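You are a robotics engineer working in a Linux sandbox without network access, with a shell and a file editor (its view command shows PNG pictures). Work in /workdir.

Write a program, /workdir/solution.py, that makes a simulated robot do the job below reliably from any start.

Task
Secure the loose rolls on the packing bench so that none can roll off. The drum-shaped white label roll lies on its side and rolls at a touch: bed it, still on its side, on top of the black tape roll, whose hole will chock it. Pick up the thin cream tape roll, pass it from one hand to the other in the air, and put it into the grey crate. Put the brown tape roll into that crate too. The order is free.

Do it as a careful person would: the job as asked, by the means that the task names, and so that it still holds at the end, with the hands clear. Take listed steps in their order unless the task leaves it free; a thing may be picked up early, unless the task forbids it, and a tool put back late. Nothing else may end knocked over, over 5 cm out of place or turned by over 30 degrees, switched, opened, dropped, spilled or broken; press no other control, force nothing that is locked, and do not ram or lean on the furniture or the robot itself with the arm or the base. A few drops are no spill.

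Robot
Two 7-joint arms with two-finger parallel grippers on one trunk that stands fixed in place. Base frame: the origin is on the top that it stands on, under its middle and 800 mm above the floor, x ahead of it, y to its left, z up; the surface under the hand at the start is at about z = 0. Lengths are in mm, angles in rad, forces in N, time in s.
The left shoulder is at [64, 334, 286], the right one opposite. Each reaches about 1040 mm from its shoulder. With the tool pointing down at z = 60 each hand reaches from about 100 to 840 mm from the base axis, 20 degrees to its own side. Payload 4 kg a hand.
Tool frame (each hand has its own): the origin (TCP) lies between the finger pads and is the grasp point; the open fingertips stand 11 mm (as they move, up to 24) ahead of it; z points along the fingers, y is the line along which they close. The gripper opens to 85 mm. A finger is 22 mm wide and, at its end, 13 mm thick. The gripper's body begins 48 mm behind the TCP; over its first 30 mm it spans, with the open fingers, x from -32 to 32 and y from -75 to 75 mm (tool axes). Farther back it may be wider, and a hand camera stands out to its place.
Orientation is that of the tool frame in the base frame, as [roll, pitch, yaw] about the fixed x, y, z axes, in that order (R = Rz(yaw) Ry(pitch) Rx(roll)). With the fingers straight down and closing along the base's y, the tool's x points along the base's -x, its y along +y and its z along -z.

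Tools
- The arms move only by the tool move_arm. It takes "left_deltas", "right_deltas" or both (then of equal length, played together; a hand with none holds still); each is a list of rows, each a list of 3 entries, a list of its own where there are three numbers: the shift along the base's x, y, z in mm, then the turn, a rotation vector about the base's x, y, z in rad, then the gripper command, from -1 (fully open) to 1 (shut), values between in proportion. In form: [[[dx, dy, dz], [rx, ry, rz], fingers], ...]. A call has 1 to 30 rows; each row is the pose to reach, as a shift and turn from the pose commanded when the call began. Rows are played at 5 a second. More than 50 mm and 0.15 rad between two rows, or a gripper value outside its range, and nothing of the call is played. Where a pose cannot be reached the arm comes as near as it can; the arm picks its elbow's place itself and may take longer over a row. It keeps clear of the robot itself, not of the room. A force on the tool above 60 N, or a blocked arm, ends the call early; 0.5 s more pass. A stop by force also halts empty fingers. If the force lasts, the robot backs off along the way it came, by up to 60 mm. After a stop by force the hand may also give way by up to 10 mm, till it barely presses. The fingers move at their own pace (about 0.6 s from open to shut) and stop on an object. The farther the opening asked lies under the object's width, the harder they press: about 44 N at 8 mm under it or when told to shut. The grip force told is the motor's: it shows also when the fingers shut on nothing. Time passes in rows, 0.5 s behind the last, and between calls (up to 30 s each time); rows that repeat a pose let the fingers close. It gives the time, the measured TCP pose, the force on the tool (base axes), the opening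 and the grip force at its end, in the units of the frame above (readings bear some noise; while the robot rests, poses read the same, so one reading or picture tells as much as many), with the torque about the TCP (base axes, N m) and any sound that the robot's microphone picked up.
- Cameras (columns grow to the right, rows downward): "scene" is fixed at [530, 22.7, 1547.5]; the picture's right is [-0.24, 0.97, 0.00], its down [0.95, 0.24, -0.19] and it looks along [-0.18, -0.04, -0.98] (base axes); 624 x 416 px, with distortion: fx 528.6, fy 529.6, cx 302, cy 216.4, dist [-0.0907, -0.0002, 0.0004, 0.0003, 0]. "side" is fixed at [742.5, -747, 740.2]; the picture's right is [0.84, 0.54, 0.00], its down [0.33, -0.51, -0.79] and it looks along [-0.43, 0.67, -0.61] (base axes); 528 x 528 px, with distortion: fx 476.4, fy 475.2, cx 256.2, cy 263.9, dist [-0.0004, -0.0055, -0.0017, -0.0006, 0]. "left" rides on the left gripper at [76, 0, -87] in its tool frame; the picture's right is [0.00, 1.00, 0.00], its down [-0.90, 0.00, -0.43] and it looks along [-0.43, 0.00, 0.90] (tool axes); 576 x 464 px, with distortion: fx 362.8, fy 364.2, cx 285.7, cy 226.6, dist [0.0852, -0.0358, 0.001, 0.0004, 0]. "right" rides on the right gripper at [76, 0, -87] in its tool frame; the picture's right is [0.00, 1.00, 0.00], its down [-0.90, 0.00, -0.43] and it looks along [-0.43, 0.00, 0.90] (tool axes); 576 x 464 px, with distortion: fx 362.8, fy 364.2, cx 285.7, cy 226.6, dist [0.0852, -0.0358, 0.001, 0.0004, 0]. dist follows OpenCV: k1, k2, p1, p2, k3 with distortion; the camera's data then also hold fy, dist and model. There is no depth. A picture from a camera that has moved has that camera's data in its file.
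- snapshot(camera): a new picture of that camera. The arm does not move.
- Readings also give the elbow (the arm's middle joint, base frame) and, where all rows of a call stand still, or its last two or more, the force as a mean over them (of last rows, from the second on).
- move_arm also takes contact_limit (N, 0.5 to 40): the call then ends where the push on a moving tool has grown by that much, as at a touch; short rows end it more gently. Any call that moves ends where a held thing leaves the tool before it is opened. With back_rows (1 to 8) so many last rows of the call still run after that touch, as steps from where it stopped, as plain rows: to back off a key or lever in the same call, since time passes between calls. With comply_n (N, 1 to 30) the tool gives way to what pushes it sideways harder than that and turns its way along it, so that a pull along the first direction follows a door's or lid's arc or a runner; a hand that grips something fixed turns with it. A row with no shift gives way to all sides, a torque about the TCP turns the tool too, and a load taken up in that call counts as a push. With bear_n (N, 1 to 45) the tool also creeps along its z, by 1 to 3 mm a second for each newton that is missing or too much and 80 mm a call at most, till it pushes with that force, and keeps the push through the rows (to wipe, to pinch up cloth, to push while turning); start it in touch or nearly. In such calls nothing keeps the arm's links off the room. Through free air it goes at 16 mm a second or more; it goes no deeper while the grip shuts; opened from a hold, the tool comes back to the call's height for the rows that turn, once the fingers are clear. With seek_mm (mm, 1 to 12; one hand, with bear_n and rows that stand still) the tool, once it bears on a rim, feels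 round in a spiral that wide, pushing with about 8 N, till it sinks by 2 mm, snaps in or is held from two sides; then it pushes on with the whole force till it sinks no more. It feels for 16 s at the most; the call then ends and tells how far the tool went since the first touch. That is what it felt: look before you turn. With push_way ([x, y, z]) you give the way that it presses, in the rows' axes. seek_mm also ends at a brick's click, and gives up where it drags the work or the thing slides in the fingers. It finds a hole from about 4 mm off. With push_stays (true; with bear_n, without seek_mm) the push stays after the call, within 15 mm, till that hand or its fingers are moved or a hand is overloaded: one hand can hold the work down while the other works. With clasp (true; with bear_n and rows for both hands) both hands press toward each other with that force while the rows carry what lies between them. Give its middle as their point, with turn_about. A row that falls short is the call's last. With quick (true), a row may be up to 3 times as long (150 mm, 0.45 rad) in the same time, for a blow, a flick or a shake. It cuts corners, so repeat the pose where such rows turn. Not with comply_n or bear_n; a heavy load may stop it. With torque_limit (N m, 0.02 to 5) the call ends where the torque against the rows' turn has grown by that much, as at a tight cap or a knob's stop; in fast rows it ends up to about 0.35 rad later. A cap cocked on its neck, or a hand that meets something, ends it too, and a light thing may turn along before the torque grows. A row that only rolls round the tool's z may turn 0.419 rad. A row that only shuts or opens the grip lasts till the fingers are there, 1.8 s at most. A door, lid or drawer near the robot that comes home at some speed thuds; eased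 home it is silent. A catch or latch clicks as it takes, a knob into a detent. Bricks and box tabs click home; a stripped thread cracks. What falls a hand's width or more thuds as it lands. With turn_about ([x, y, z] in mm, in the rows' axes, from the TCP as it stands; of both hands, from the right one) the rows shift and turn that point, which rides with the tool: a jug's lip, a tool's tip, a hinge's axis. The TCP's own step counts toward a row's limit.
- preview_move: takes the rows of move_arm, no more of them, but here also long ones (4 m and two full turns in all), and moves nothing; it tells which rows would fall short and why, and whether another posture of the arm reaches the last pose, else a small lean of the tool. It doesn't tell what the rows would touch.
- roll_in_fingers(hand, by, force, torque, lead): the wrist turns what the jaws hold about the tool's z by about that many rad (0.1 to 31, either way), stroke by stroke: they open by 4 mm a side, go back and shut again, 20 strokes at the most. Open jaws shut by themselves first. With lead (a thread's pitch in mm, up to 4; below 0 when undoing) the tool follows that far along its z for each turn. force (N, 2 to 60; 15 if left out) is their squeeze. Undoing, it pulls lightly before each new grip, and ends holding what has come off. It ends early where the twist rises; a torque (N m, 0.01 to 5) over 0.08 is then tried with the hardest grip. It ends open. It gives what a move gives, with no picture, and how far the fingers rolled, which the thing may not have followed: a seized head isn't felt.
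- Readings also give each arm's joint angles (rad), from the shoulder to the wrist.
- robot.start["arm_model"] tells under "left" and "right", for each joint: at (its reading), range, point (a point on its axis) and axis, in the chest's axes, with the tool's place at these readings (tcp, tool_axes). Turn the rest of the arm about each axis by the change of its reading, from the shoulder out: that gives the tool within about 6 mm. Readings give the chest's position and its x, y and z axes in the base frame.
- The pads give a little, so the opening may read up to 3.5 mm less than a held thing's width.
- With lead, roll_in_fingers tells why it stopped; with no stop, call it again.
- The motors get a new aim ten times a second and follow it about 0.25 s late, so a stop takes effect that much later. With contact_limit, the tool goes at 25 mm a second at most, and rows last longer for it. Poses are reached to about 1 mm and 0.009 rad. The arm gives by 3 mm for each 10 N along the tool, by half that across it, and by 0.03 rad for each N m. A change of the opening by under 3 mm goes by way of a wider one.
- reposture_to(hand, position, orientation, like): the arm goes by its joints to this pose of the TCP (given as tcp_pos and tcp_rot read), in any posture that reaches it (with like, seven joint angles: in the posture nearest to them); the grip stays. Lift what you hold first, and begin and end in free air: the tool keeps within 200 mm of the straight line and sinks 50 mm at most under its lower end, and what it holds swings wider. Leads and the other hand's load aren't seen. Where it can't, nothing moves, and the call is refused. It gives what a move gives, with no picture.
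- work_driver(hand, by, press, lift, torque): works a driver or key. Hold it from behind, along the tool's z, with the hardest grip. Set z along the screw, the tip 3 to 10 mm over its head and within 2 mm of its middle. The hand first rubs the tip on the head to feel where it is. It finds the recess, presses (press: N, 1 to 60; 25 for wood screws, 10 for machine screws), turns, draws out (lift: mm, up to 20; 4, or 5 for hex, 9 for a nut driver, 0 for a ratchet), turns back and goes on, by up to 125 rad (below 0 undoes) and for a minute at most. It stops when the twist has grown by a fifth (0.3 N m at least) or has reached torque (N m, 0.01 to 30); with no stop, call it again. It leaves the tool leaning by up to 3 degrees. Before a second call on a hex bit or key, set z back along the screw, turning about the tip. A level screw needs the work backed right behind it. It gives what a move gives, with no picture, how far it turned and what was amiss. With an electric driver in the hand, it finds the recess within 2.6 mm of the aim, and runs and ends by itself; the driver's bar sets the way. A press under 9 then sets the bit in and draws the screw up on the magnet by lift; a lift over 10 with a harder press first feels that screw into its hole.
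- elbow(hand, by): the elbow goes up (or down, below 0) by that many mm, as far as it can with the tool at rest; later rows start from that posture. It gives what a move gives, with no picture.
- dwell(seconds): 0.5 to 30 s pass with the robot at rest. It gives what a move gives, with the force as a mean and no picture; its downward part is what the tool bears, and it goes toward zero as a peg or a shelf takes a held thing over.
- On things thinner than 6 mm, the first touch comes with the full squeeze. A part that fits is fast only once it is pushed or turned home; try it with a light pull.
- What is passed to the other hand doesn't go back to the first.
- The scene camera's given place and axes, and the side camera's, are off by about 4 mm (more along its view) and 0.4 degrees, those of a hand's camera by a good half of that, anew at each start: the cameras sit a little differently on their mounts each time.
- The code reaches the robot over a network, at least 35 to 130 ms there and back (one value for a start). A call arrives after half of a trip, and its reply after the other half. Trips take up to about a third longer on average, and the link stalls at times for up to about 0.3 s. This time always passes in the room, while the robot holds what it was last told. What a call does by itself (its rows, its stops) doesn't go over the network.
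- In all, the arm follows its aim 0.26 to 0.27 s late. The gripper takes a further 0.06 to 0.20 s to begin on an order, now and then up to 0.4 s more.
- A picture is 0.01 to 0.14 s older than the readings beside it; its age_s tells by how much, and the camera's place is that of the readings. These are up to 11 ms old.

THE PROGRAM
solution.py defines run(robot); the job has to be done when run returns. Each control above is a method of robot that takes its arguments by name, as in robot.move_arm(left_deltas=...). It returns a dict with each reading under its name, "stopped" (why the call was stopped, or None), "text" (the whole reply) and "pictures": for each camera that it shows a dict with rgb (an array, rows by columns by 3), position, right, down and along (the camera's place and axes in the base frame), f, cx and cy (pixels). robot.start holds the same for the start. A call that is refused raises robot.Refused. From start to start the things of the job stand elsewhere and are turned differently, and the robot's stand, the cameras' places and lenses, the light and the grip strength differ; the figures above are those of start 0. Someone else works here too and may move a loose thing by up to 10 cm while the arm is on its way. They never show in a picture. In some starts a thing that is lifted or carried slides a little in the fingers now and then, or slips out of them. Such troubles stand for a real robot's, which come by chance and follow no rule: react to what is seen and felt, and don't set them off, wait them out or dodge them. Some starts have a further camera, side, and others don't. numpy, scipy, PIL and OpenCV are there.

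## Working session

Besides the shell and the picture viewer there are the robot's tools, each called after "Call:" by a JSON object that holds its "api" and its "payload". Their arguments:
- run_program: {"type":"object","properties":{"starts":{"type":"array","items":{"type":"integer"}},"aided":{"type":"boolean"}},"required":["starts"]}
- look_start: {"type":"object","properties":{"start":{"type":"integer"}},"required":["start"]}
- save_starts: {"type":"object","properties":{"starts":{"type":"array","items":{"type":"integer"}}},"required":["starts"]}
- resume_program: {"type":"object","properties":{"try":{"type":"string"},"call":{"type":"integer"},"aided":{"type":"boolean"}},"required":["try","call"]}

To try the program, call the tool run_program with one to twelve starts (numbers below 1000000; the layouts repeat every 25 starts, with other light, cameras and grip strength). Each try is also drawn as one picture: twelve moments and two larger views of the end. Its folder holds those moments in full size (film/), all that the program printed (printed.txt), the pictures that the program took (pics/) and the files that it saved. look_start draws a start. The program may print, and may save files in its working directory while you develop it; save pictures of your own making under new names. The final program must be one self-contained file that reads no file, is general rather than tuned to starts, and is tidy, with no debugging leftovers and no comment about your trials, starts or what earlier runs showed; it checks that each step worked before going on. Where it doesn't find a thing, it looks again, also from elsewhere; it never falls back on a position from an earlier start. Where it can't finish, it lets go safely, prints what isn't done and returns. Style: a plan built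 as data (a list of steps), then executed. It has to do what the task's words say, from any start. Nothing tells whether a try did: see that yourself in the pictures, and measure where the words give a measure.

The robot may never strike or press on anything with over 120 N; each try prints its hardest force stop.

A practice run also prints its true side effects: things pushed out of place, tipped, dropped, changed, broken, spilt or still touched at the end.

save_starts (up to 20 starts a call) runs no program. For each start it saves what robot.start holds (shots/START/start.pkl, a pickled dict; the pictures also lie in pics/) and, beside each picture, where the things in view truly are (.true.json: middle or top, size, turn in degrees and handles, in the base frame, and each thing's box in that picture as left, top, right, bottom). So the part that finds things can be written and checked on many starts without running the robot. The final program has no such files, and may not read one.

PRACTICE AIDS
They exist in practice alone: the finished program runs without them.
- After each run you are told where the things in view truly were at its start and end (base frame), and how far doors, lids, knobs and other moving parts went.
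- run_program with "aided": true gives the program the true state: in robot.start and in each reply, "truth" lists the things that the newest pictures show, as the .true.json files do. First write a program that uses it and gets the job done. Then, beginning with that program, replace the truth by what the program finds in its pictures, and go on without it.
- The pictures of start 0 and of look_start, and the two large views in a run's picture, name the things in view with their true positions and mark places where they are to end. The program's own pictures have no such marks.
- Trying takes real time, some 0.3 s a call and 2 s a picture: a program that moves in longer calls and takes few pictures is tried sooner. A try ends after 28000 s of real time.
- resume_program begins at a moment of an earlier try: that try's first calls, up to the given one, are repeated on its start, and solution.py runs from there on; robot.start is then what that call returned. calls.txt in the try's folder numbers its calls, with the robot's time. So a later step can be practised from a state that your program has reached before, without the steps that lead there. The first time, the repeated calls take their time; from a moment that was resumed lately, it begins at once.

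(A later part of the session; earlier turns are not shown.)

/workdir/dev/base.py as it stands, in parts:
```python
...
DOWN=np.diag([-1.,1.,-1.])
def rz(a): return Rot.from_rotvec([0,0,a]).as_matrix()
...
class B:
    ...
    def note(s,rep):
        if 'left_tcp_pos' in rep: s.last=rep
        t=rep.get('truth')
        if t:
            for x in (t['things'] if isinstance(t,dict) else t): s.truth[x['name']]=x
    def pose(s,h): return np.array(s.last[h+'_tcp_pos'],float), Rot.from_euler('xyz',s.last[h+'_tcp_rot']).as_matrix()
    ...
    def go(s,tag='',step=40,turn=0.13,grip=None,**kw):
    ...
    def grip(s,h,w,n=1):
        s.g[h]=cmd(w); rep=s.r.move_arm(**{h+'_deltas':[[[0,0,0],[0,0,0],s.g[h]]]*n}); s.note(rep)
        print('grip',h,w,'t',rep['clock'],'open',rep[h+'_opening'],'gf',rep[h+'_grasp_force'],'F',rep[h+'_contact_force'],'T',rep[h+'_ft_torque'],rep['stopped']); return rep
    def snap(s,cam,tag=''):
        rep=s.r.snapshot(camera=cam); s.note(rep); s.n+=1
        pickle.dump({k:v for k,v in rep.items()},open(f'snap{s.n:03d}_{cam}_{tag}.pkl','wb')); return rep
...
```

```bash
cd /workdir; ls runs runs/003_start0 runs/003_start0/pics | head -80; cut -c1-420 runs/003_start0/printed.txt | grep -v '^\(left\|right\)_\|^chest' | head -90
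```

```text
runs:
003_start0

runs/003_start0:
calls.txt
film
film.png
pics
printed.txt
snap001_right_cream.pkl
snap002_right_pre.pkl
snap003_right_held.pkl
snap004_left_ho.pkl
snap005_right_ho.pkl
snap006_side_ho.pkl
snap007_scene_ho.pkl
snap008_left_ho2.pkl
snap009_side_both.pkl
snap010_left_got.pkl
snap011_left_crate.pkl
snap012_right_brown.pkl
snap013_right_heldb.pkl
snap014_right_crateb.pkl
snap015_right_crate2.pkl
snap016_right_label.pkl
snap017_right_label2.pkl
snap018_right_label3.pkl
snap019_right_label4.pkl
snap020_right_over.pkl
snap021_side_down.pkl
snap022_right_after.pkl
snap023_side_after.pkl
snap024_right_after.pkl
snap025_side_after.pkl
solution.py

runs/003_start0/pics:
000_left.json
000_left.png
000_right.json
000_right.png
000_scene.json
000_scene.png
000_side.json
000_side.png
004_right.json
004_right.png
007_right.json
007_right.png
012_right.json
012_right.png
019_left.json
019_left.png
020_right.json
020_right.png
021_side.json
021_side.png
022_scene.json
022_scene.png
024_left.json
024_left.png
028_side.json
028_side.png
031_left.json
031_left.png
035_left.json
035_left.png
044_right.json
044_right.png
050_right.json
050_right.png
053_right.json
053_right.png
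058_right.json
058_right.png
062_right.json
062_right.png
065_right.json
065_right.png
067_right.json
['stopped', 'text', 'clock', 'left_tcp_pos', 'left_tcp_rot', 'left_contact_force', 'left_ft_torque', 'left_opening', 'left_grasp_force', 'left_joint angles', 'left_elbow', 'right_tcp_pos', 'right_tcp_rot', 'right_contact_force', 'right_ft_torque', 'right_opening', 'right_grasp_force', 'right_joint angles', 'right_elbow', 'chest position', 'chest axes', 'truth', 'pictures', 'arm_model']
[{'name': 'label roll', 'centre': [209.0, -263.0, 40.0], 'size': [94.0, 80.0, 80.0], 'yaw': 78.0, 'tilt': 3, 'foot_top_z': [-2.0, 82.0]}, {'name': 'duct tape', 'centre': [467.0, -153.0, 24.0], 'size': [115.0, 115.0, 48.0], 'yaw': 63.0, 'tilt': 0, 'foot_top_z': [0.0, 48.0]}, {'name': 'masking tape', 'centre': [402.0, -321.0, 13.0], 'size': [112.0, 112.0, 25.0], 'yaw': 152.0, 'tilt': 0, 'foot_top_z': [0.0, 25.0]}, {'na
{'stopped': None, 'text': 'right hand would fall short: row 2, 3, 4, 5 (row 2: joint 6, 7 at its end (1 is at the shoulder); short by 17.0 mm and 0.0 rad; no clear posture reaches the last pose from here)', 'right hand would fall short': 'row 2, 3, 4, 5 (row 2: joint 6, 7 at its end (1 is at the shoulder); short by 17.0 mm and 0.0 rad; no clear posture reaches the last pose from here)', 'truth': [{'name': 'label roll
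{'stopped': None, 'text': 'every row is in reach', 'every row is in reach': '', 'truth': [{'name': 'label roll', 'centre': [209.0, -263.0, 40.0], 'size': [94.0, 80.0, 80.0], 'yaw': 78.0, 'tilt': 3, 'foot_top_z': [-2.0, 82.0]}, {'name': 'duct tape', 'centre': [467.0, -153.0, 24.0], 'size': [115.0, 115.0, 48.0], 'yaw': 63.0, 'tilt': 0, 'foot_top_z': [0.0, 48.0]}, {'name': 'masking tape', 'centre': [402.0, -321.0, 13.0]
hover right t 4.2 at [ 401.9 -323.3  183.1] err [-0.1 -2.3  0.1] [-0.02  0.11  0.09] open 85.1 gf 0.1 F [-0.2, -0.2, -0.1] q [-2.321, -0.452, -1.974, 2.0, -0.49, 1.014, -2.559] stop None []
clock: 4.2
right joints allow a turn about the tool's z of: [1.047, -6.109]
['stopped', 'text', 'clock', 'left_tcp_pos', 'left_tcp_rot', 'left_contact_force', 'left_ft_torque', 'left_opening', 'left_grasp_force', 'left_joint angles', 'left_elbow', 'right_tcp_pos', 'right_tcp_rot', 'right_contact_force', 'right_ft_torque', 'right_opening', 'right_grasp_force', 'right_joint angles', 'right_elbow', "right joints allow a turn about the tool's z of", 'chest position', 'chest axes', 'truth', 'pict
taken
['stopped', 'text', 'taken', 'truth', 'pictures']
pre right t 5.5 at [ 402.  -273.1   88.7] err [0.  0.9 1.7] [-0.09  0.11  0.09] open 46.0 gf 0.1 F [-0.7, 0.7, -0.3] q [-2.353, -0.628, -2.171, 2.121, -0.75, 0.787, -2.478] stop None []
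down right t 8.8 at [ 400.  -273.8   24.9] err [-2.   0.2 -2.1] [ 0.09 -0.29 -0.49] open 46.0 gf 0.0 F [0.8, 0.0, 0.3] q [-2.491, -0.738, -2.358, 2.183, -0.97, 0.614, -2.295] stop None []
grip right 0 t 10.6 open 19.8 gf 43.8 F [-0.7, -0.5, 0.8] T [-0.08, -0.05, -0.02] None
lift right t 12.8 at [ 402.9 -274.9  327.9] err [ 0.9 -0.9  0.9] [ 0.21 -0.11  0.03] open 19.8 gf 43.9 F [-0.1, 0.9, 0.5] q [-1.932, -0.414, -1.578, 1.667, -0.421, 1.48, -2.747] stop None []
lpre left t 15.2 at [470.4 261.6 379.2] err [ 0.4  1.6 -0.8] [-0.09  0.11  0.09] open 46.4 gf 0.0 F [0.1, 0.1, 0.8] q [0.227, 0.243, 0.089, 1.346, -0.023, 1.555, 3.0] stop None []
lpre left t 18.7 at [468.6 187.6 295.3] err [-1.4 -2.4  2.3] [-0.22 -0.17 -0.09] open 46.4 gf 0.1 F [0.6, 0.4, -0.2] q [-1.103, 1.623, -1.611, 1.854, 0.084, 0.824, 3.075] stop None []
rturn right t 22.0 at [ 466.1 -157.   381.9] err [-3.9 -7.  -5.1] [-7.92 -0.17 -0.05] open 19.8 gf 43.7 F [0.3, 0.6, -1.3] q [-3.053, -0.606, -2.461, 1.84, -1.349, 2.058, -2.194] stop None []
rho right t 24.0 at [468.   45.7 384.6] err [-2.  -0.3 -2.4] [ 0.1  -0.11 -0.09] open 19.8 gf 43.9 F [-0.3, 0.8, -0.6] q [-2.691, -0.62, -2.642, 1.932, -1.773, 1.773, -2.244] stop None []
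{'name': 'masking tape', 'centre': [468.0, 58.0, 339.0], 'size': [112.0, 112.0, 25.0], 'yaw': -180.0, 'tilt': 90, 'foot_top_z': [263.0, 416.0]}
lin left t 25.8 at [469.5 108.1 292.3] err [1.5 0.1 0.3] [-0.1  -0.11 -0.09] open 46.4 gf 0.1 F [1.2, 0.0, 0.4] q [-0.93, 1.742, -1.73, 1.932, 0.4, 0.627, 2.786] stop None []
lin left t 28.1 at [466.3  72.7 290.2] err [-1.7  1.7 -1.8] [ 0.01 -0.11 -0.09] open 46.4 gf 0.1 F [0.3, 0.7, -0.3] q [-0.86, 1.728, -1.705, 1.963, 0.424, 0.52, 2.77] stop None []
grip left 0 t 29.9 open 19.5 gf 43.1 F [0.7, -0.2, 4.0] T [0.03, 0.26, 0.0] None
clock: 29.9
left joints allow a turn about the tool's z of: [0.873, -6.283]
grip right 44 t 31.3 open 44.1 gf 0.1 F [-0.2, 1.5, -0.6] T [-0.01, 0.01, 0.01] None
rback right t 32.5 at [469.  -56.1 387.6] err [ 1.3 -1.5  2. ] [ 0.22  0.11 -0.03] open 44.1 gf 0.1 F [-0.2, 0.1, -0.6] q [-2.899, -0.625, -2.585, 1.936, -1.581, 1.958, -2.194] stop None []
rdown right t 35.9 at [ 470.2 -248.1  349.8] err [ 0.2  1.9 -0.2] [-0.02 -0.    0.09] open 84.8 gf 0.0 F [0.2, 0.0, -1.1] q [-2.257, -0.428, -1.995, 1.401, -0.387, 1.555, -2.908] stop None []
lturn left t 39.1 at [319.4 189.4 330.6] err [-0.6 -0.6  0.6] [0.03 0.   0.21] open 19.5 gf 43.6 F [0.6, -0.8, -0.8] q [-0.869, 0.351, -1.744, 1.785, 0.349, 1.426, 2.201] stop None []
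llow left t 41.4 at [319.  189.8  61.6] err [-1.  -0.2  1.6] [-0.09  0.   -0.21] open 19.5 gf 43.7 F [0.7, 0.2, -0.9] q [-0.162, 0.653, -0.904, 2.306, 0.955, 0.623, 1.662] stop None []
llow left t 43.6 at [320.5 190.5  31.4] err [ 0.5  0.5 16.4] [-0.09  0.06 -0.21] open 19.5 gf 43.9 F [0.2, 0.9, 0.7] q [-0.077, 0.712, -0.782, 2.327, 1.096, 0.541, 1.545] stop stopped in row 2 (left hand): the force on the tool changed by as much as was asked; the commanded pose now lies on the row's line, as far along as the tool got []
clock: 43.6
left joints allow a turn about the tool's z of: [1.745, -6.283]
stopped in row 2 (left hand): the force on the tool changed by as much as was asked; the commanded pose now lies on the row's line, as far along as the tool got
grip left 40 t 44.9 open 40.2 gf 0.1 F [-0.7, 1.0, 0.6] T [0.02, -0.06, 0.02] None
lup left t 47.2 at [320.  187.6 329.8] err [ 0.  -2.4 -0.2] [-0.21  0.11  0.21] open 40.2 gf 0.1 F [1.3, -0.8, -0.8] q [-0.874, 0.321, -1.712, 1.785, 0.319, 1.41, 2.241] stop None []
lpark left t 48.9 at [352.3 361.1 401.6] err [2.3 1.1 1.6] [0.02 0.11 0.32] open 85.3 gf 0.1 F [-0.6, -0.3, -0.5] q [-1.29, 0.567, -1.972, 1.578, 0.529, 1.777, 2.508] stop None []
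hover right t 50.5 at [ 568.1 -313.9  194.7] err [0.1 0.1 0.7] [-0.03  0.29  0.09] open 84.8 gf 0.1 F [0.3, 0.5, 0.3] q [-2.594, -0.771, -2.089, 1.429, -0.672, 1.333, -2.601] stop None []
pre right t 51.9 at [ 568.6 -268.5   99.8] err [ 0.6  0.5 -0.2] [ 0.09 -0.17 -0.02] open 46.1 gf 0.1 F [-0.6, -0.7, 0.0] q [-2.534, -0.888, -2.173, 1.546, -0.787, 1.129, -2.606] stop None []
down right t 55.0 at [ 566.5 -270.    39.6] err [-1.5 -1.  -0.4] [ 0.21 -0.17 -0.02] open 46.1 gf 0.0 F [0.3, 0.1, -0.7] q [-2.559, -0.974, -2.231, 1.6, -0.88, 1.019, -2.534] stop None []
grip right 0 t 56.2 open 16.8 gf 44.2 F [0.7, -1.3, 0.0] T [0.1, 0.04, 0.02] None
lift right t 58.1 at [ 569.5 -269.2  270.1] err [ 1.5 -0.2  0.1] [-0.09  0.11 -0.09] open 16.8 gf 43.6 F [0.3, 0.0, -2.3] q [-2.52, -0.707, -2.059, 1.264, -0.609, 1.511, -2.759] stop None []
over right t 60.9 at [517.5   0.4 268.9] err [  37.5 -189.6   -1.1] [ 0.03 -0.11  0.49] open 16.8 gf 43.4 F [-0.5, 0.1, -1.0] q [-2.059, -1.178, -1.237, 1.042, -1.368, 2.04, -3.06] stop None []
low right t 61.9 at [513.5  11.3 254.7] err [  33.5 -178.7  184.7] [ 0.03 -0.11  0.38] open 16.8 gf 43.9 F [0.3, -0.1, -1.5] q [-2.042, -1.222, -1.199, 1.063, -1.422, 2.051, -3.068] stop None []
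low right t 62.9 at [511.   17.4 244.7] err [  31.  -172.6  214.7] [ 0.21 -0.57  0.89] open 16.8 gf 43.9 F [0.3, 0.1, -1.0] q [-2.025, -1.25, -1.18, 1.091, -1.449, 2.046, -3.06] stop None []
grip right 40 t 64.2 open 40.0 gf 0.7 F [1.3, -1.4, 0.7] T [-0.06, -0.02, 0.01] None
up right t 65.0 at [509.7  18.9 245.7] err [  29.7 -171.1  -54.3] [ 0.21 -0.57  0.89] open 40.0 gf 0.7 F [0.4, -0.5, 0.7] q [-2.021, -1.248, -1.18, 1.089, -1.447, 2.047, -3.063] stop None []
hover right t 68.3 at [ 209.1 -263.8  299. ] err [ 0.1 -0.8 -1. ] [ 0.18 -0.    0.19] open 85.1 gf 0.0 F [0.6, -0.5, -1.2] q [-1.018, -0.604, -0.658, 2.136, -0.358, 1.51, -1.304] stop None []
hover right t 69.8 at [ 210.9 -262.9  169.4] err [ 1.9  0.1 -0.6] [0.19 0.35 0.07] open 85.1 gf 0.0 F [-1.0, 0.3, 0.9] q [-1.225, -0.496, -1.068, 2.47, -0.522, 1.0, -1.262] stop None []
pre right t 70.8 at [ 209.8 -262.9  144.7] err [ 0.8  0.1 44.7] [-0.27  0.09  0.13] open 85.1 gf 0.2 F [0.5, 0.0, -1.2] q [-1.311, -0.452, -1.229, 2.529, -0.565, 0.859, -1.269] stop None []
pre right t 71.9 at [ 210.8 -262.7  143.7] err [ 1.8  0.3 43.7] [-0.21  0.14 -0.1 ] open 85.1 gf 0.0 F [0.0, -0.5, -0.1] q [-1.227, -0.304, -1.29, 2.529, -0.431, 0.75, -1.508] stop None []
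down right t 73.2 at [ 210.6 -262.5  142.5] err [  1.6   0.5 104.5] [-0.18  0.25 -0.1 ] open 85.1 gf 0.1 F [-0.5, -0.9, 0.1] q [-1.169, -0.215, -1.323, 2.531, -0.323, 0.695, -1.679] stop None []
grip right 0 t 75.0 open 0.2 gf 35.6 F [0.2, 0.8, -0.3] T [0.0, 0.01, 0.03] None
lift right t 75.9 at [ 210.8 -262.7  141.5] err [ 1.8  0.3 11.5] [-0.18  0.25 -0.1 ] open 0.2 gf 35.3 F [0.2, 0.5, -0.3] q [-1.119, -0.136, -1.346, 2.532, -0.216, 0.654, -1.834] stop None []
over right t 78.8 at [ 466.  -154.8  131.2] err [0.  2.2 1.2] [-0.11  0.09 -0.01] open 0.2 gf 35.5 F [-0.2, 0.0, -0.2] q [-2.178, -0.7, -2.182, 1.763, -0.658, 1.038, -1.332] stop None []
down right t 82.0 at [ 465.3 -158.4   69.7] err [-0.7 -1.4 -0.3] [ 0.    0.21 -0.01] open 0.2 gf 35.1 F [0.4, -0.1, -0.2] q [-2.236, -0.794, -2.264, 1.829, -0.773, 0.906, -1.232] stop None []
grip right 85 t 83.6 open 85.0 gf 0.0 F [-0.7, 0.0, -0.1] T [-0.01, 0.0, -0.01] None
up right t 85.5 at [ 465.9 -157.6  129.8] err [ 0.7  0.5 -0.2] [ 0.23 -0.44 -0.01] open 85.0 gf 0.1 F [0.3, -0.2, 0.8] q [-2.178, -0.696, -2.178, 1.78, -0.668, 1.021, -1.312] stop None []
{'name': 'label roll', 'centre': [209.0, -263.0, 40.0], 'size': [94.0, 80.0, 80.0], 'yaw': 78.0, 'tilt': 3, 'foot_top_z': [-2.0, 82.0]} {'name': 'duct tape', 'centre': [466.0, -157.0, 24.0], 'size': [115.0, 115.0, 48.0], 'yaw': 64.0, 'tilt': 0, 'foot_top_z': [0.0, 48.0]}
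up right t 87.5 at [ 464.4 -159.4  270.9] err [-0.8 -1.3  0.9] [-0.23  0.03 -0.07] open 85.0 gf 0.1 F [-0.3, 0.1, 0.1] q [-2.105, -0.529, -2.051, 1.532, -0.471, 1.37, -1.478] stop None []
{'name': 'label roll', 'centre': [209.0, -263.0, 40.0], 'size': [94.0, 80.0, 80.0], 'yaw': 78.0, 'tilt': 3, 'foot_top_z': [-2.0, 82.0]} {'name': 'duct tape', 'centre': [466.0, -157.0, 24.0], 'size': [115.0, 115.0, 48.0], 'yaw': 64.0, 'tilt': 0, 'foot_top_z': [0.0, 48.0]}
```

View /workdir/runs/003_start0/film.png

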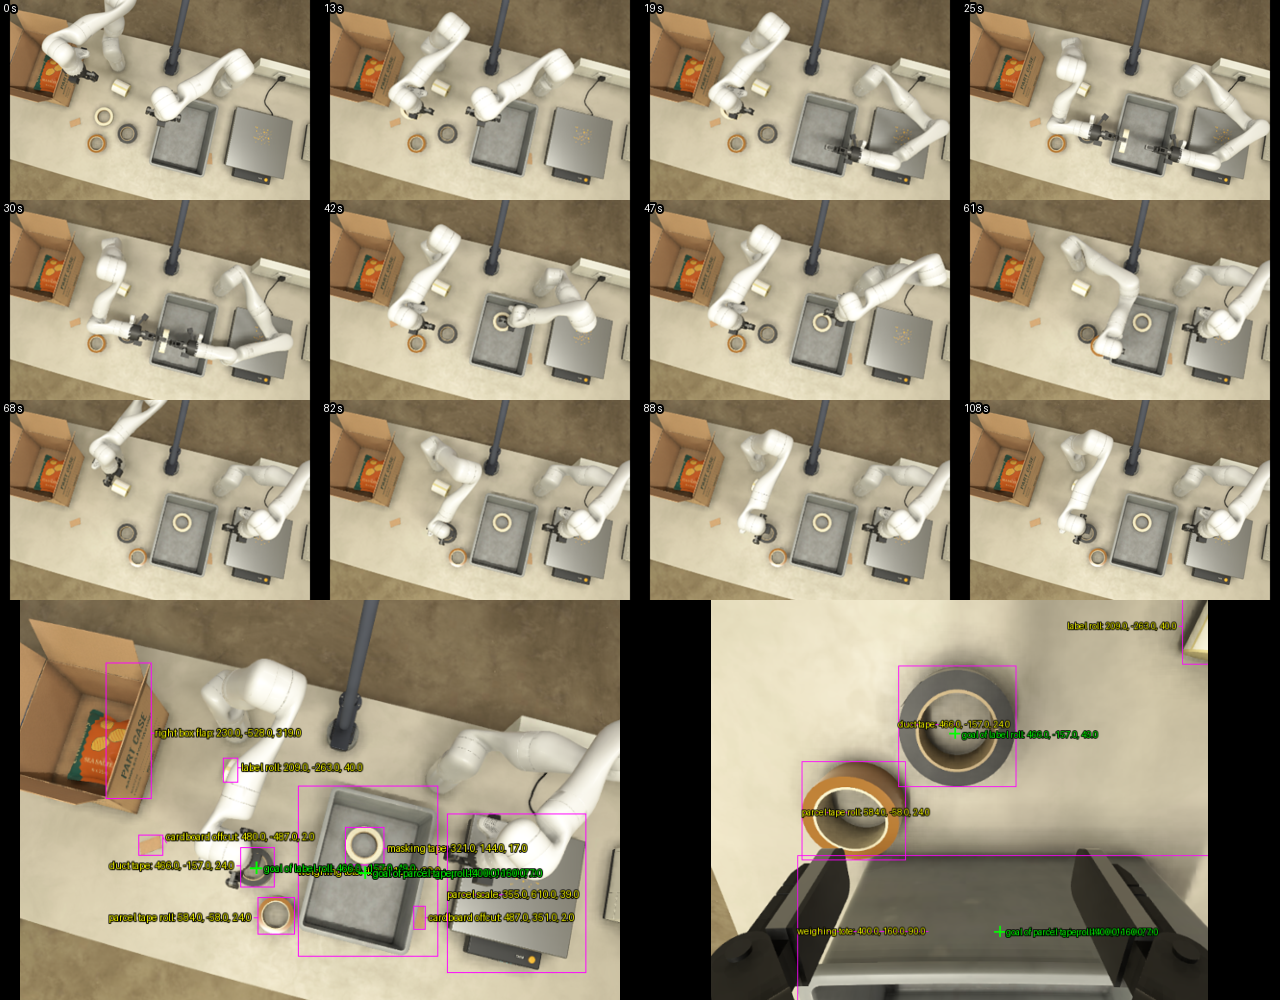

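```bash
cd /workdir; cat > dev/mont.py <<'E'
import sys
from PIL import Image,ImageDraw
def mont(files,out,cols=3,scale=1.0,labels=None):
    ims=[Image.open(f).convert('RGB') if isinstance(f,str) else Image.fromarray(f) for f in files]
    ims=[i.resize((int(i.width*scale),int(i.height*scale)),Image.LANCZOS) for i in ims]
    w=max(i.width for i in ims);h=max(i.height for i in ims)
    W=Image.new('RGB',(w*cols,h*((len(ims)+cols-1)//cols)))
    for j,i in enumerate(ims):
        l=labels[j] if labels else (files[j].split('/')[-1] if isinstance(files[j],str) else str(j))
        ImageDraw.Draw(i).text((3,3),l,fill=(255,0,0)); W.paste(i,((j%cols)*w,(j//cols)*h))
    W.save(out)
if __name__=='__main__':
    mont(sys.argv[3:],'/workdir/pics/m0.png',int(sys.argv[1]),float(sys.argv[2]))
E
cd runs/003_start0/pics; python3 /workdir/dev/mont.py 3 0.9 004_right.png 007_right.png 012_right.png 019_left.png 021_side.png 024_left.png 028_side.png 035_left.png 058_right.png; head -20 ../calls.txt | cut -c1-200
```

```text
1 0.2 s preview_move
2 0.3 s preview_move
3 4.2 s move_arm
4 4.3 s snapshot
5 5.5 s move_arm
6 5.7 s snapshot
7 8.8 s move_arm
8 10.6 s move_arm
9 12.8 s move_arm
10 13.0 s snapshot
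11 15.2 s move_arm
12 18.7 s move_arm
13 22.0 s move_arm
14 24.0 s move_arm
15 24.1 s snapshot
16 24.3 s snapshot
17 24.4 s snapshot
18 24.5 s snapshot
19 25.8 s move_arm
20 25.9 s snapshot
```

View /workdir/pics/m0.png

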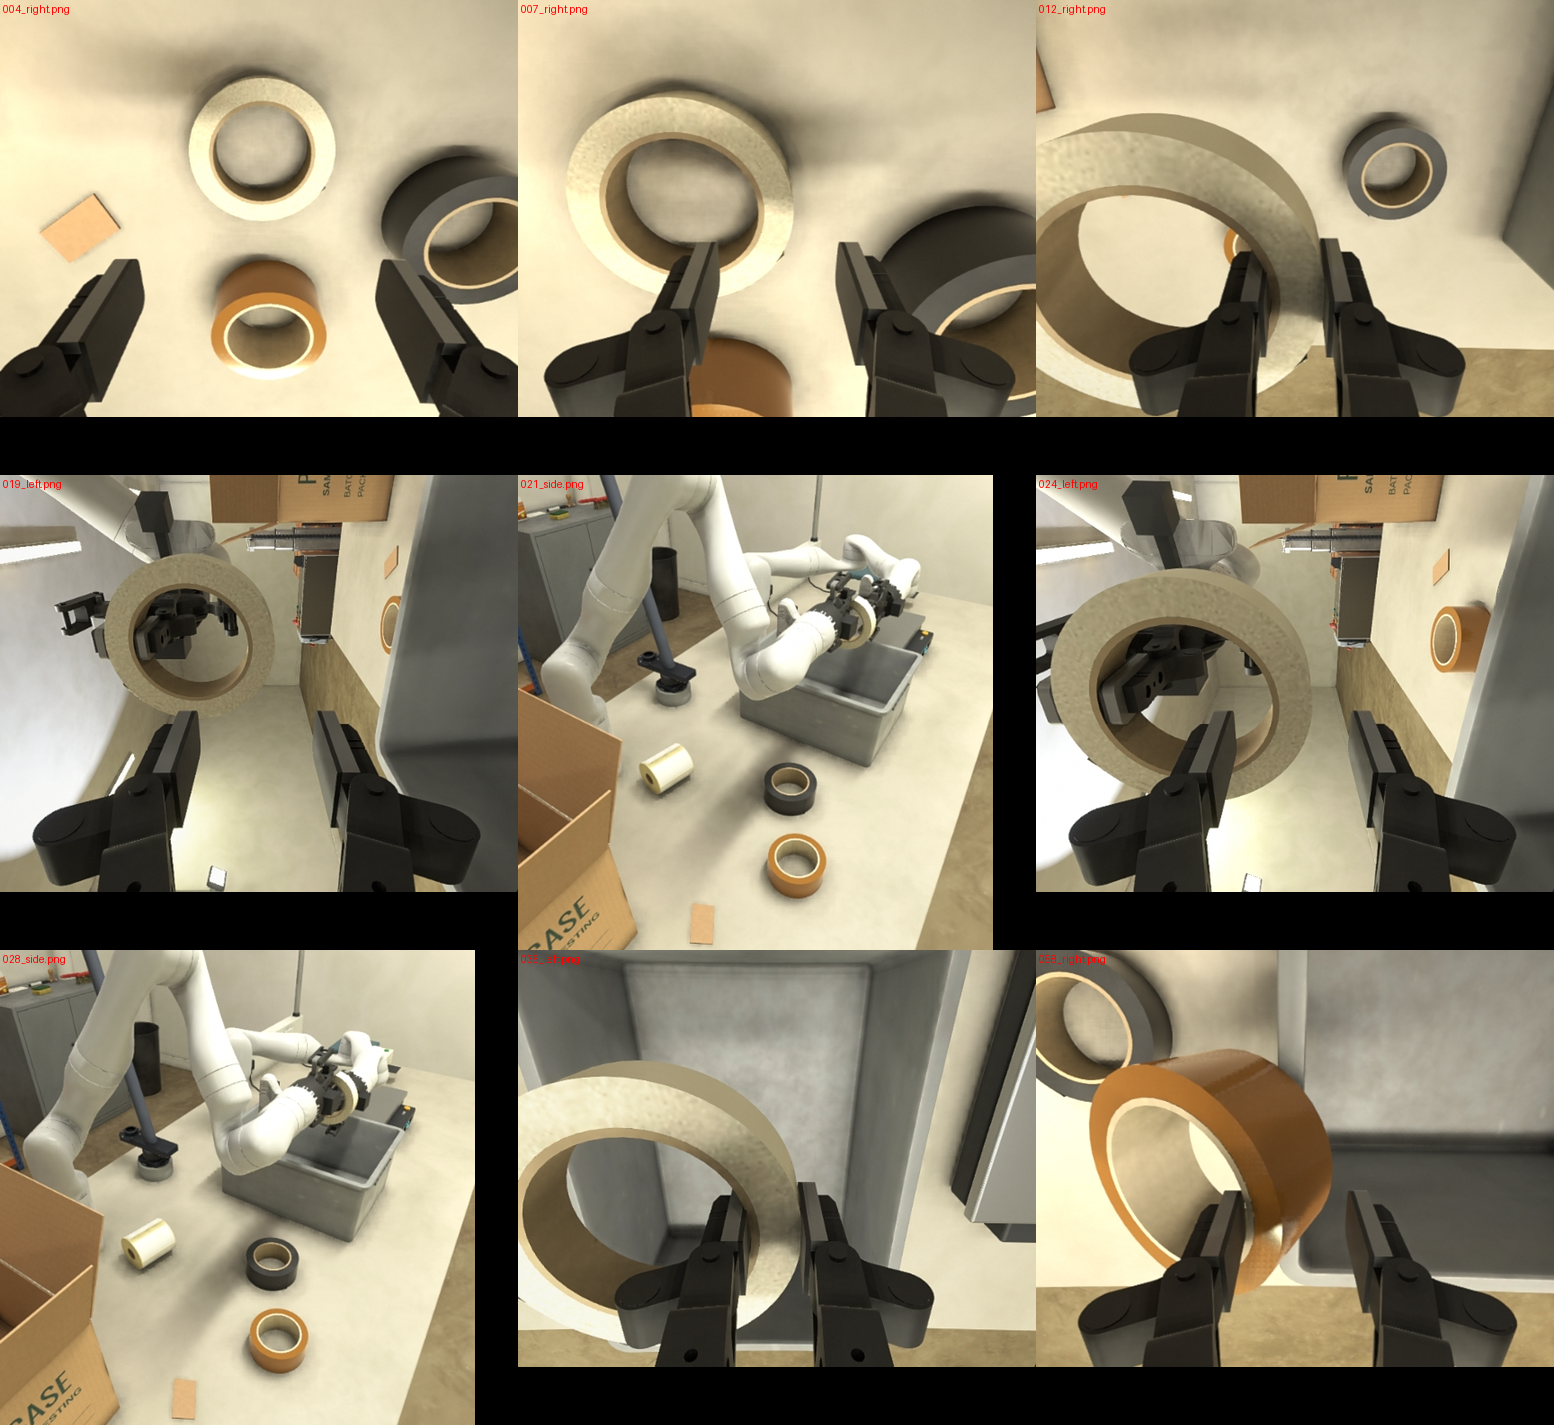

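```bash
cd /workdir; cat > dev/kin.py <<'E'
import numpy as np, pickle, re
from scipy.spatial.transform import Rotation as Rot
np.set_printoptions(precision=2, suppress=True, linewidth=160)
S=pickle.load(open('/workdir/shots/0/start.pkl','rb'))
def rod(a,t):
    K=np.array([[0,-a[2],a[1]],[a[2],0,-a[0]],[-a[1],a[0],0]]); return np.eye(3)+np.sin(t)*K+(1-np.cos(t))*K@K
class Arm:
    def __init__(s,h,S=S):
        m=S['arm_model'][h]; C=np.array(S['chest axes']).T; c=np.array(S['chest position'])
        s.q0=np.array(m['at']); s.lim=np.array(m['range']); s.P=np.array(m['point'])@C.T+c; A=np.array(m['axis'])@C.T; s.A=A/np.linalg.norm(A,axis=1)[:,None]
        s.t=C@np.array(m['tcp'])+c; s.R=C@np.array(m['tool_axes']).T
    def fk(s,q):
        R=np.eye(3);t=np.zeros(3);P=[];A=[]
        for i in range(7):
            P.append(R@s.P[i]+t);A.append(R@s.A[i])
            Q=rod(s.A[i],q[i]-s.q0[i]); t=R@(s.P[i]-Q@s.P[i])+t; R=R@Q
        P=np.array(P);A=np.array(A);p=R@s.t+t
        J=np.vstack([np.cross(A,p-P).T/1000,A.T])
        return p,R@s.R,J,P
    def step(s,q,p,R,n=5):
        for _ in range(n):
            p0,R0,J,_=s.fk(q); e=np.r_[(p-p0)/1000,Rot.from_matrix(R@R0.T).as_rotvec()]
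            q=q+J.T@np.linalg.solve(J@J.T+1e-5*np.eye(6),e)
        return q
def parse(f):
    out=[]
    for l in open(f):
        m=re.search(r'^(\S+) (left|right) t (\S+) .* q (\[.*?\]) stop',l)
        if m: out.append((m[1],m[2],float(m[3]),np.array(eval(m[4]))))
    return out
if __name__=='__main__':
    import sys
    arms={h:Arm(h) for h in('left','right')}; cur={h:arms[h].q0 for h in arms}
    for tag,h,t,q in parse(sys.argv[1]):
        a=arms[h]; p0,R0,_,_=a.fk(cur[h]); p1,R1,J,P=a.fk(q); w=Rot.from_matrix(R1@R0.T).as_rotvec(); x=cur[h]
        for k in range(1,21): x=a.step(x,p0+(p1-p0)*k/20,Rot.from_rotvec(w*k/20).as_matrix()@R0,2)
        n=np.linalg.svd(J)[2][-1]; n*=np.sign(n[0])
        print(f'{tag:6s}',h[0],p1.round(),'q',q,'pinv-q',((x-q)@n).round(2),'n.(q-q0)',(n@(q-a.q0)).round(2),'n.q',(n@(q-a.lim.mean(1))).round(2),'elb',P[3].round())
        cur[h]=q
E
python3 dev/kin.py runs/003_start0/printed.txt
```

```text
hover  r [ 402. -324.  183.] q [-2.32 -0.45 -1.97  2.   -0.49  1.01 -2.56] pinv-q 0.03 n.(q-q0) -1.07 n.q -2.58 elb [ 178. -182.  662.]
pre    r [ 402. -273.   89.] q [-2.35 -0.63 -2.17  2.12 -0.75  0.79 -2.48] pinv-q -0.0 n.(q-q0) -1.12 n.q -2.41 elb [ 226. -141.  623.]
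down   r [ 401. -274.   25.] q [-2.49 -0.74 -2.36  2.18 -0.97  0.61 -2.29] pinv-q 0.02 n.(q-q0) -1.28 n.q -2.39 elb [ 278. -143.  594.]
lift   r [ 403. -275.  328.] q [-1.93 -0.41 -1.58  1.67 -0.42  1.48 -2.75] pinv-q -0.38 n.(q-q0) -0.44 n.q -1.68 elb [ 111. -162.  669.]
lpre   l [470. 262. 379.] q [ 0.23  0.24  0.09  1.35 -0.02  1.55  3.  ] pinv-q 0.06 n.(q-q0) -0.07 n.q 0.76 elb [160. 312. 694.]
lpre   l [468. 188. 294.] q [-1.1   1.62 -1.61  1.85  0.08  0.82  3.08] pinv-q -2.32 n.(q-q0) 0.55 n.q -0.69 elb [238. 711. 270.]
rturn  r [ 466. -157.  382.] q [-3.05 -0.61 -2.46  1.84 -1.35  2.06 -2.19] pinv-q 0.25 n.(q-q0) -1.69 n.q -2.13 elb [ 301. -292.  629.]
rho    r [468.  46. 385.] q [-2.69 -0.62 -2.64  1.93 -1.77  1.77 -2.24] pinv-q -0.0 n.(q-q0) -1.82 n.q -1.81 elb [ 275. -207.  627.]
lin    l [469. 108. 292.] q [-0.93  1.74 -1.73  1.93  0.4   0.63  2.79] pinv-q -0.46 n.(q-q0) 0.66 n.q -0.38 elb [298. 671. 220.]
lin    l [466.  73. 290.] q [-0.86  1.73 -1.71  1.96  0.42  0.52  2.77] pinv-q -0.0 n.(q-q0) 0.58 n.q -0.54 elb [322. 654. 226.]
rback  r [469. -56. 388.] q [-2.9  -0.62 -2.58  1.94 -1.58  1.96 -2.19] pinv-q 0.02 n.(q-q0) -1.79 n.q -1.94 elb [ 298. -253.  625.]
rdown  r [ 471. -248.  350.] q [-2.26 -0.43 -2.    1.4  -0.39  1.55 -2.91] pinv-q -0.21 n.(q-q0) -1.23 n.q -2.69 elb [ 163. -182.  666.]
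lturn  l [319. 189. 331.] q [-0.87  0.35 -1.74  1.78  0.35  1.43  2.2 ] pinv-q -0.03 n.(q-q0) 0.16 n.q -0.56 elb [140. 444. 683.]
llow   l [319. 191.  61.] q [-0.16  0.65 -0.9   2.31  0.95  0.62  1.66] pinv-q -0.01 n.(q-q0) -1.13 n.q -0.59 elb [307. 378. 623.]
llow   l [320. 191.  31.] q [-0.08  0.71 -0.78  2.33  1.1   0.54  1.54] pinv-q -0.0 n.(q-q0) -1.05 n.q -0.65 elb [330. 358. 607.]
lup    l [320. 188. 330.] q [-0.87  0.32 -1.71  1.78  0.32  1.41  2.24] pinv-q -0.01 n.(q-q0) 0.17 n.q -0.61 elb [131. 435. 687.]
lpark  l [352. 361. 402.] q [-1.29  0.57 -1.97  1.58  0.53  1.78  2.51] pinv-q -0.02 n.(q-q0) 0.01 n.q -0.37 elb [107. 546. 644.]
hover  r [ 568. -314.  195.] q [-2.59 -0.77 -2.09  1.43 -0.67  1.33 -2.6 ] pinv-q -0.11 n.(q-q0) -0.96 n.q -1.99 elb [ 306. -162.  584.]
pre    r [ 570. -269.  101.] q [-2.53 -0.89 -2.17  1.55 -0.79  1.13 -2.61] pinv-q 0.02 n.(q-q0) -0.96 n.q -1.88 elb [ 322. -129.  547.]
down   r [ 567. -269.   40.] q [-2.56 -0.97 -2.23  1.6  -0.88  1.02 -2.53] pinv-q -0.01 n.(q-q0) -0.96 n.q -1.77 elb [ 344. -124.  518.]
lift   r [ 569. -269.  270.] q [-2.52 -0.71 -2.06  1.26 -0.61  1.51 -2.76] pinv-q 0.01 n.(q-q0) -1.0 n.q -2.07 elb [ 277. -156.  602.]
over   r [518.  -0. 269.] q [-2.06 -1.18 -1.24  1.04 -1.37  2.04 -3.06] pinv-q 1.22 n.(q-q0) -0.78 n.q -1.13 elb [235.  20. 441.]
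low    r [514.  12. 255.] q [-2.04 -1.22 -1.2   1.06 -1.42  2.05 -3.07] pinv-q 0.07 n.(q-q0) -0.88 n.q -1.33 elb [232.  29. 424.]
low    r [511.  18. 244.] q [-2.02 -1.25 -1.18  1.09 -1.45  2.05 -3.06] pinv-q 0.03 n.(q-q0) -0.92 n.q -1.44 elb [228.  35. 413.]
up     r [510.  19. 246.] q [-2.02 -1.25 -1.18  1.09 -1.45  2.05 -3.06] pinv-q -0.0 n.(q-q0) -0.92 n.q -1.43 elb [226.  35. 414.]
hover  r [ 209. -264.  299.] q [-1.02 -0.6  -0.66  2.14 -0.36  1.51 -1.3 ] pinv-q -0.53 n.(q-q0) -0.82 n.q -0.53 elb [ -73. -127.  630.]
hover  r [ 211. -263.  170.] q [-1.23 -0.5  -1.07  2.47 -0.52  1.   -1.26] pinv-q 0.01 n.(q-q0) -0.88 n.q -0.37 elb [ -18. -140.  653.]
pre    r [ 210. -263.  145.] q [-1.31 -0.45 -1.23  2.53 -0.56  0.86 -1.27] pinv-q -0.04 n.(q-q0) -0.82 n.q -0.03 elb [   2. -150.  662.]
pre    r [ 211. -263.  144.] q [-1.23 -0.3  -1.29  2.53 -0.43  0.75 -1.51] pinv-q -0.34 n.(q-q0) -0.69 n.q 0.34 elb [   6. -209.  686.]
down   r [ 210. -263.  143.] q [-1.17 -0.21 -1.32  2.53 -0.32  0.69 -1.68] pinv-q -0.24 n.(q-q0) -0.59 n.q 0.54 elb [  13. -246.  696.]
lift   r [ 211. -262.  142.] q [-1.12 -0.14 -1.35  2.53 -0.22  0.65 -1.83] pinv-q -0.21 n.(q-q0) -0.5 n.q 0.54 elb [  23. -278.  702.]
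over   r [ 466. -154.  131.] q [-2.18 -0.7  -2.18  1.76 -0.66  1.04 -1.33] pinv-q -0.09 n.(q-q0) -0.56 n.q -1.78 elb [204. -95. 604.]
down   r [ 465. -158.   70.] q [-2.24 -0.79 -2.26  1.83 -0.77  0.91 -1.23] pinv-q -0.01 n.(q-q0) -0.55 n.q -1.68 elb [235. -81. 577.]
up     r [ 465. -157.  130.] q [-2.18 -0.7  -2.18  1.78 -0.67  1.02 -1.31] pinv-q -0.0 n.(q-q0) -0.54 n.q -1.77 elb [204. -96. 605.]
up     r [ 464. -159.  271.] q [-2.1  -0.53 -2.05  1.53 -0.47  1.37 -1.48] pinv-q 0.0 n.(q-q0) -0.63 n.q -2.0 elb [ 158. -135.  646.]
```

```bash
cd /workdir; cat > dev/e2.py <<'E'
def rod(a,t):
    K=np.array([[0,-a[2],a[1]],[a[2],0,-a[0]],[-a[1],a[0],0]]); return np.eye(3)+np.sin(t)*K+(1-np.cos(t))*K@K
class Arm:
    def __init__(s,h,S):
        m=S['arm_model'][h]; C=np.array(S['chest axes']).T; c=np.array(S['chest position'])
        s.q0=np.array(m['at']); s.lim=np.array(m['range']); s.P=np.array(m['point'])@C.T+c; A=np.array(m['axis'])@C.T; s.A=A/np.linalg.norm(A,axis=1)[:,None]
        s.t=C@np.array(m['tcp'])+c; s.R=C@np.array(m['tool_axes']).T
    def fk(s,q):
        R=np.eye(3);t=np.zeros(3);P=[];A=[]
        for i in range(7):
            P.append(R@s.P[i]+t);A.append(R@s.A[i])
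            Q=rod(s.A[i],q[i]-s.q0[i]); t=R@(s.P[i]-Q@s.P[i])+t; R=R@Q
        P=np.array(P);A=np.array(A);p=R@s.t+t
        J=np.vstack([np.cross(A,p-P).T/1000,A.T])
        return p,R@s.R,J,P
    def ik(s,p,R,sign):
        az=np.arctan2(p[1]-s.P[0,1],p[0]-s.P[0,0])
        q=np.array([sign*az,.5,0,1.5,0,1.1,0.])
        for _ in range(60):
            p0,R0,J,_=s.fk(q); e=np.r_[(p-p0)/1000,Rot.from_matrix(R@R0.T).as_rotvec()]
            Ji=J.T@np.linalg.inv(J@J.T+1e-5*np.eye(6)); g=np.zeros(7); g[2]=-q[2]*.5
            d=Ji@e+g-Ji@J@g; q=q+d*min(1,.3/max(abs(d).max(),1e-9))
        return (q+np.pi)%(2*np.pi)-np.pi
def run(robot):
    b=B(robot); A={h:Arm(h,robot.start) for h in('left','right')}
    def post(h,p,R):
        q=A[h].ik(np.array(p,float),R,1 if h=='right' else -1)
        rep=robot.reposture_to(hand=h,position=list(map(float,p)),orientation=list(map(float,Rot.from_matrix(R).as_euler('xyz'))),like=list(map(float,q))); b.note(rep)
        print('post',h,rep['clock'],q,rep[h+'_joint angles'],rep[h+'_tcp_pos'],p,rep['stopped'],rep['text'].split('\n')[-1])
    def tr(tag):
        b.snap('right',tag); t=b.truth['label roll']; print('TRUTH',tag,t['centre'],t['yaw'],t['tilt'],t['foot_top_z'],b.truth['duct tape']['centre'])
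    post('left',[300,330,420],rz(np.pi)@DOWN)
    c=b.c('label roll'); yaw=np.radians(b.truth['label roll']['yaw']%180)
    R=rz(yaw)@DOWN
    post('right',[400,-250,400],R)
    b.go('hover',right=(c+[0,0,130],R)); b.snap('right','label')
    b.go('pre',right=(c+[0,0,70],R)); b.snap('right','label2')
    b.go('pre',right=(c+[0,0,35],R));b.go('pre',right=(c+[0,0,35],R))
    b.go('down',right=(c+[0,0,-2],R),contact_limit=4)
    tr('label3')
    b.grip('right',0)
    b.go('lift',right=(c+[0,0,90],R)); tr('label4')
    d=b.c('duct tape'); R=rz(np.pi/2)@DOWN
    for ax,lat in [(0,0),(12,0),(16,0),(20,0),(14,6),(0,8)]:
        p,R0=b.pose('right'); off=R0.T@(b.c('label roll')-p); print('off',off)
        g=d+ax*R[:,0]+lat*R[:,1]-R@off*[1,1,0]
        b.go('over',right=([g[0],g[1],110],R)); b.go('over',right=([g[0],g[1],100],R))
        b.go('down',right=([g[0],g[1],70],R),contact_limit=3,step=4)
        tr('down')
        b.grip('right',85)
        tr('open')
        p,_=b.pose('right')
        b.go('up',right=(p+[0,0,90],R),step=10)
        tr(f'after{ax}_{lat}')
        robot.dwell(seconds=10)
        tr(f'later{ax}_{lat}'); b.snap('side','after')
        c=b.c('label roll')
        if c[2]<70: break
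        b.go('pre',right=(c+[0,0,35],R));b.go('pre',right=(c+[0,0,35],R))
        b.go('down',right=(c+[0,0,-2],R),contact_limit=4)
        b.grip('right',0)
        b.go('lift',right=(c+[0,0,30],R)); tr('held')
E
cat dev/base.py dev/e2.py > solution.py
```

```text
(no output)
```

Call:
{"api": "run_program", "payload": {"starts": [15], "aided": true}}

```text
start 15: the program ran to its end; ended at 187 s after 115 calls; force stops 0; side effects: label roll is still touched; picture: runs/004_start15/film.png
truly, at the start (base frame, mm): label roll middle [378.0, -193.0, 40.0], turned -80.0 degrees; duct tape middle [519.0, -130.0, 24.0], turned -47.0 degrees; masking tape middle [397.0, -342.0, 13.0], turned -93.0 degrees; weighing tote middle [386.0, 148.0, 90.0], turned -7.0 degrees; parcel tape roll middle [659.0, -293.0, 24.0], turned -7.0 degrees; right box flap middle [230.0, -528.0, 319.0], turned to 112.0 degrees (shut 0.0, open 110.0)
truly, at the end (base frame, mm): label roll middle [513.0, -133.0, 117.0], turned -91.0 degrees; duct tape middle [512.0, -120.0, 24.0], turned -47.0 degrees; masking tape middle [397.0, -342.0, 13.0], turned -93.0 degrees; weighing tote middle [386.0, 148.0, 90.0], turned -7.0 degrees; parcel tape roll middle [659.0, -293.0, 24.0], turned -7.0 degrees; cardboard offcut middle [480.0, -487.0, 2.0], turned 130.0 degrees
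truly, parts that move: right box flap turns from 0 (shut) to 110 (open) degrees: 112 at the start, 112 to 112 on the way, 112 at the end
6.  -142.4  114.5] err [1.  0.6 0.5] [-0.11  0.09 -0.01] open 79.5 gf 42.0 F [-0.7, -0.5, -2.9] q [0.422, 0.637, 0.054, 1.621, -0.04, 0.885, -1.923] stop None []
TRUTH held [516.0, -143.0, 115.0] -90.0 18 [60.0, 170.0] [515.0, -125.0, 24.0]
off [ 0.6  0.  -0.5]
over right t 161.4 at [ 511.  -129.2  109.7] err [-0.   0.2 -0.3] [-0.11  0.09 -0.01] open 79.5 gf 41.5 F [0.3, 0.2, -2.8] q [0.435, 0.646, 0.026, 1.623, -0.019, 0.874, -1.97] stop None []
over right t 162.3 at [ 510.3 -129.9  100.3] err [-0.7 -0.5  0.3] [ 0.23 -0.26 -0.01] open 79.5 gf 41.6 F [-1.1, -0.3, -3.1] q [0.431, 0.654, 0.024, 1.646, -0.023, 0.836, -1.967] stop None []
down right t 163.7 at [ 510.8 -129.6   92.6] err [-0.2 -0.2 22.6] [ 0.23 -0.26 -0.01] open 79.5 gf 41.6 F [-0.5, 0.6, -3.3] q [0.431, 0.668, 0.026, 1.649, -0.024, 0.819, -1.965] stop stopped in row 4 (right hand): the force on the tool changed by as much as was asked; the commanded pose now lies on the row's line, as far along as the tool got []
TRUTH down [511.0, -130.0, 93.0] -90.0 18 [39.0, 148.0] [514.0, -123.0, 24.0]
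grip right 85 t 165.9 open 84.8 gf 0.0 F [1.1, -1.0, 0.2] T [0.0, -0.02, 0.02] None
TRUTH open [513.0, -134.0, 84.0] -90.0 13 [32.0, 137.0] [513.0, -120.0, 24.0]
up right t 168.8 at [ 510.5 -130.4  182.5] err [ 0.4  0.  -0.3] [-0.   -0.03 -0.01] open 84.8 gf 0.1 F [-0.4, -0.3, 0.4] q [0.442, 0.545, 0.042, 1.536, -0.024, 1.063, -1.963] stop None []
TRUTH after0_8 [513.0, -134.0, 84.0] -91.0 13 [32.0, 137.0] [513.0, -120.0, 24.0]
TRUTH later0_8 [513.0, -134.0, 84.0] -91.0 13 [32.0, 137.0] [513.0, -120.0, 24.0]
pre right t 181.2 at [ 514.1 -133.5  119. ] err [1.1 0.5 0. ] [ 0.    0.09 -0.01] open 84.8 gf 0.1 F [1.1, -1.7, 0.5] q [0.435, 0.635, 0.045, 1.609, -0.035, 0.901, -1.948] stop None []
pre right t 182.1 at [ 512.4 -134.4  119. ] err [-0.6 -0.4  0. ] [-0.11  0.09 -0.01] open 84.8 gf 0.0 F [0.2, 0.1, -0.8] q [0.435, 0.63, 0.045, 1.618, -0.035, 0.897, -1.948] stop None []
down right t 184.2 at [ 512.3 -134.7   81.1] err [-0.7 -0.7 -0.9] [-0.11  0.21 -0.01] open 84.8 gf 0.0 F [-0.3, 0.4, -0.6] q [0.435, 0.691, 0.047, 1.653, -0.042, 0.801, -1.941] stop None []
grip right 0 t 185.8 open 80.1 gf 41.7 F [0.3, -0.6, -1.0] T [-0.02, -0.03, -0.01] None
lift right t 186.8 at [ 513.  -133.6  114.7] err [0.  0.4 0.7] [-0.11  0.09 -0.01] open 80.1 gf 41.2 F [0.1, -0.3, -3.5] q [0.426, 0.639, 0.028, 1.618, -0.019, 0.888, -1.962] stop None []
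TRUTH held [513.0, -133.0, 117.0] -91.0 13 [64.0, 170.0] [512.0, -120.0, 24.0]
```

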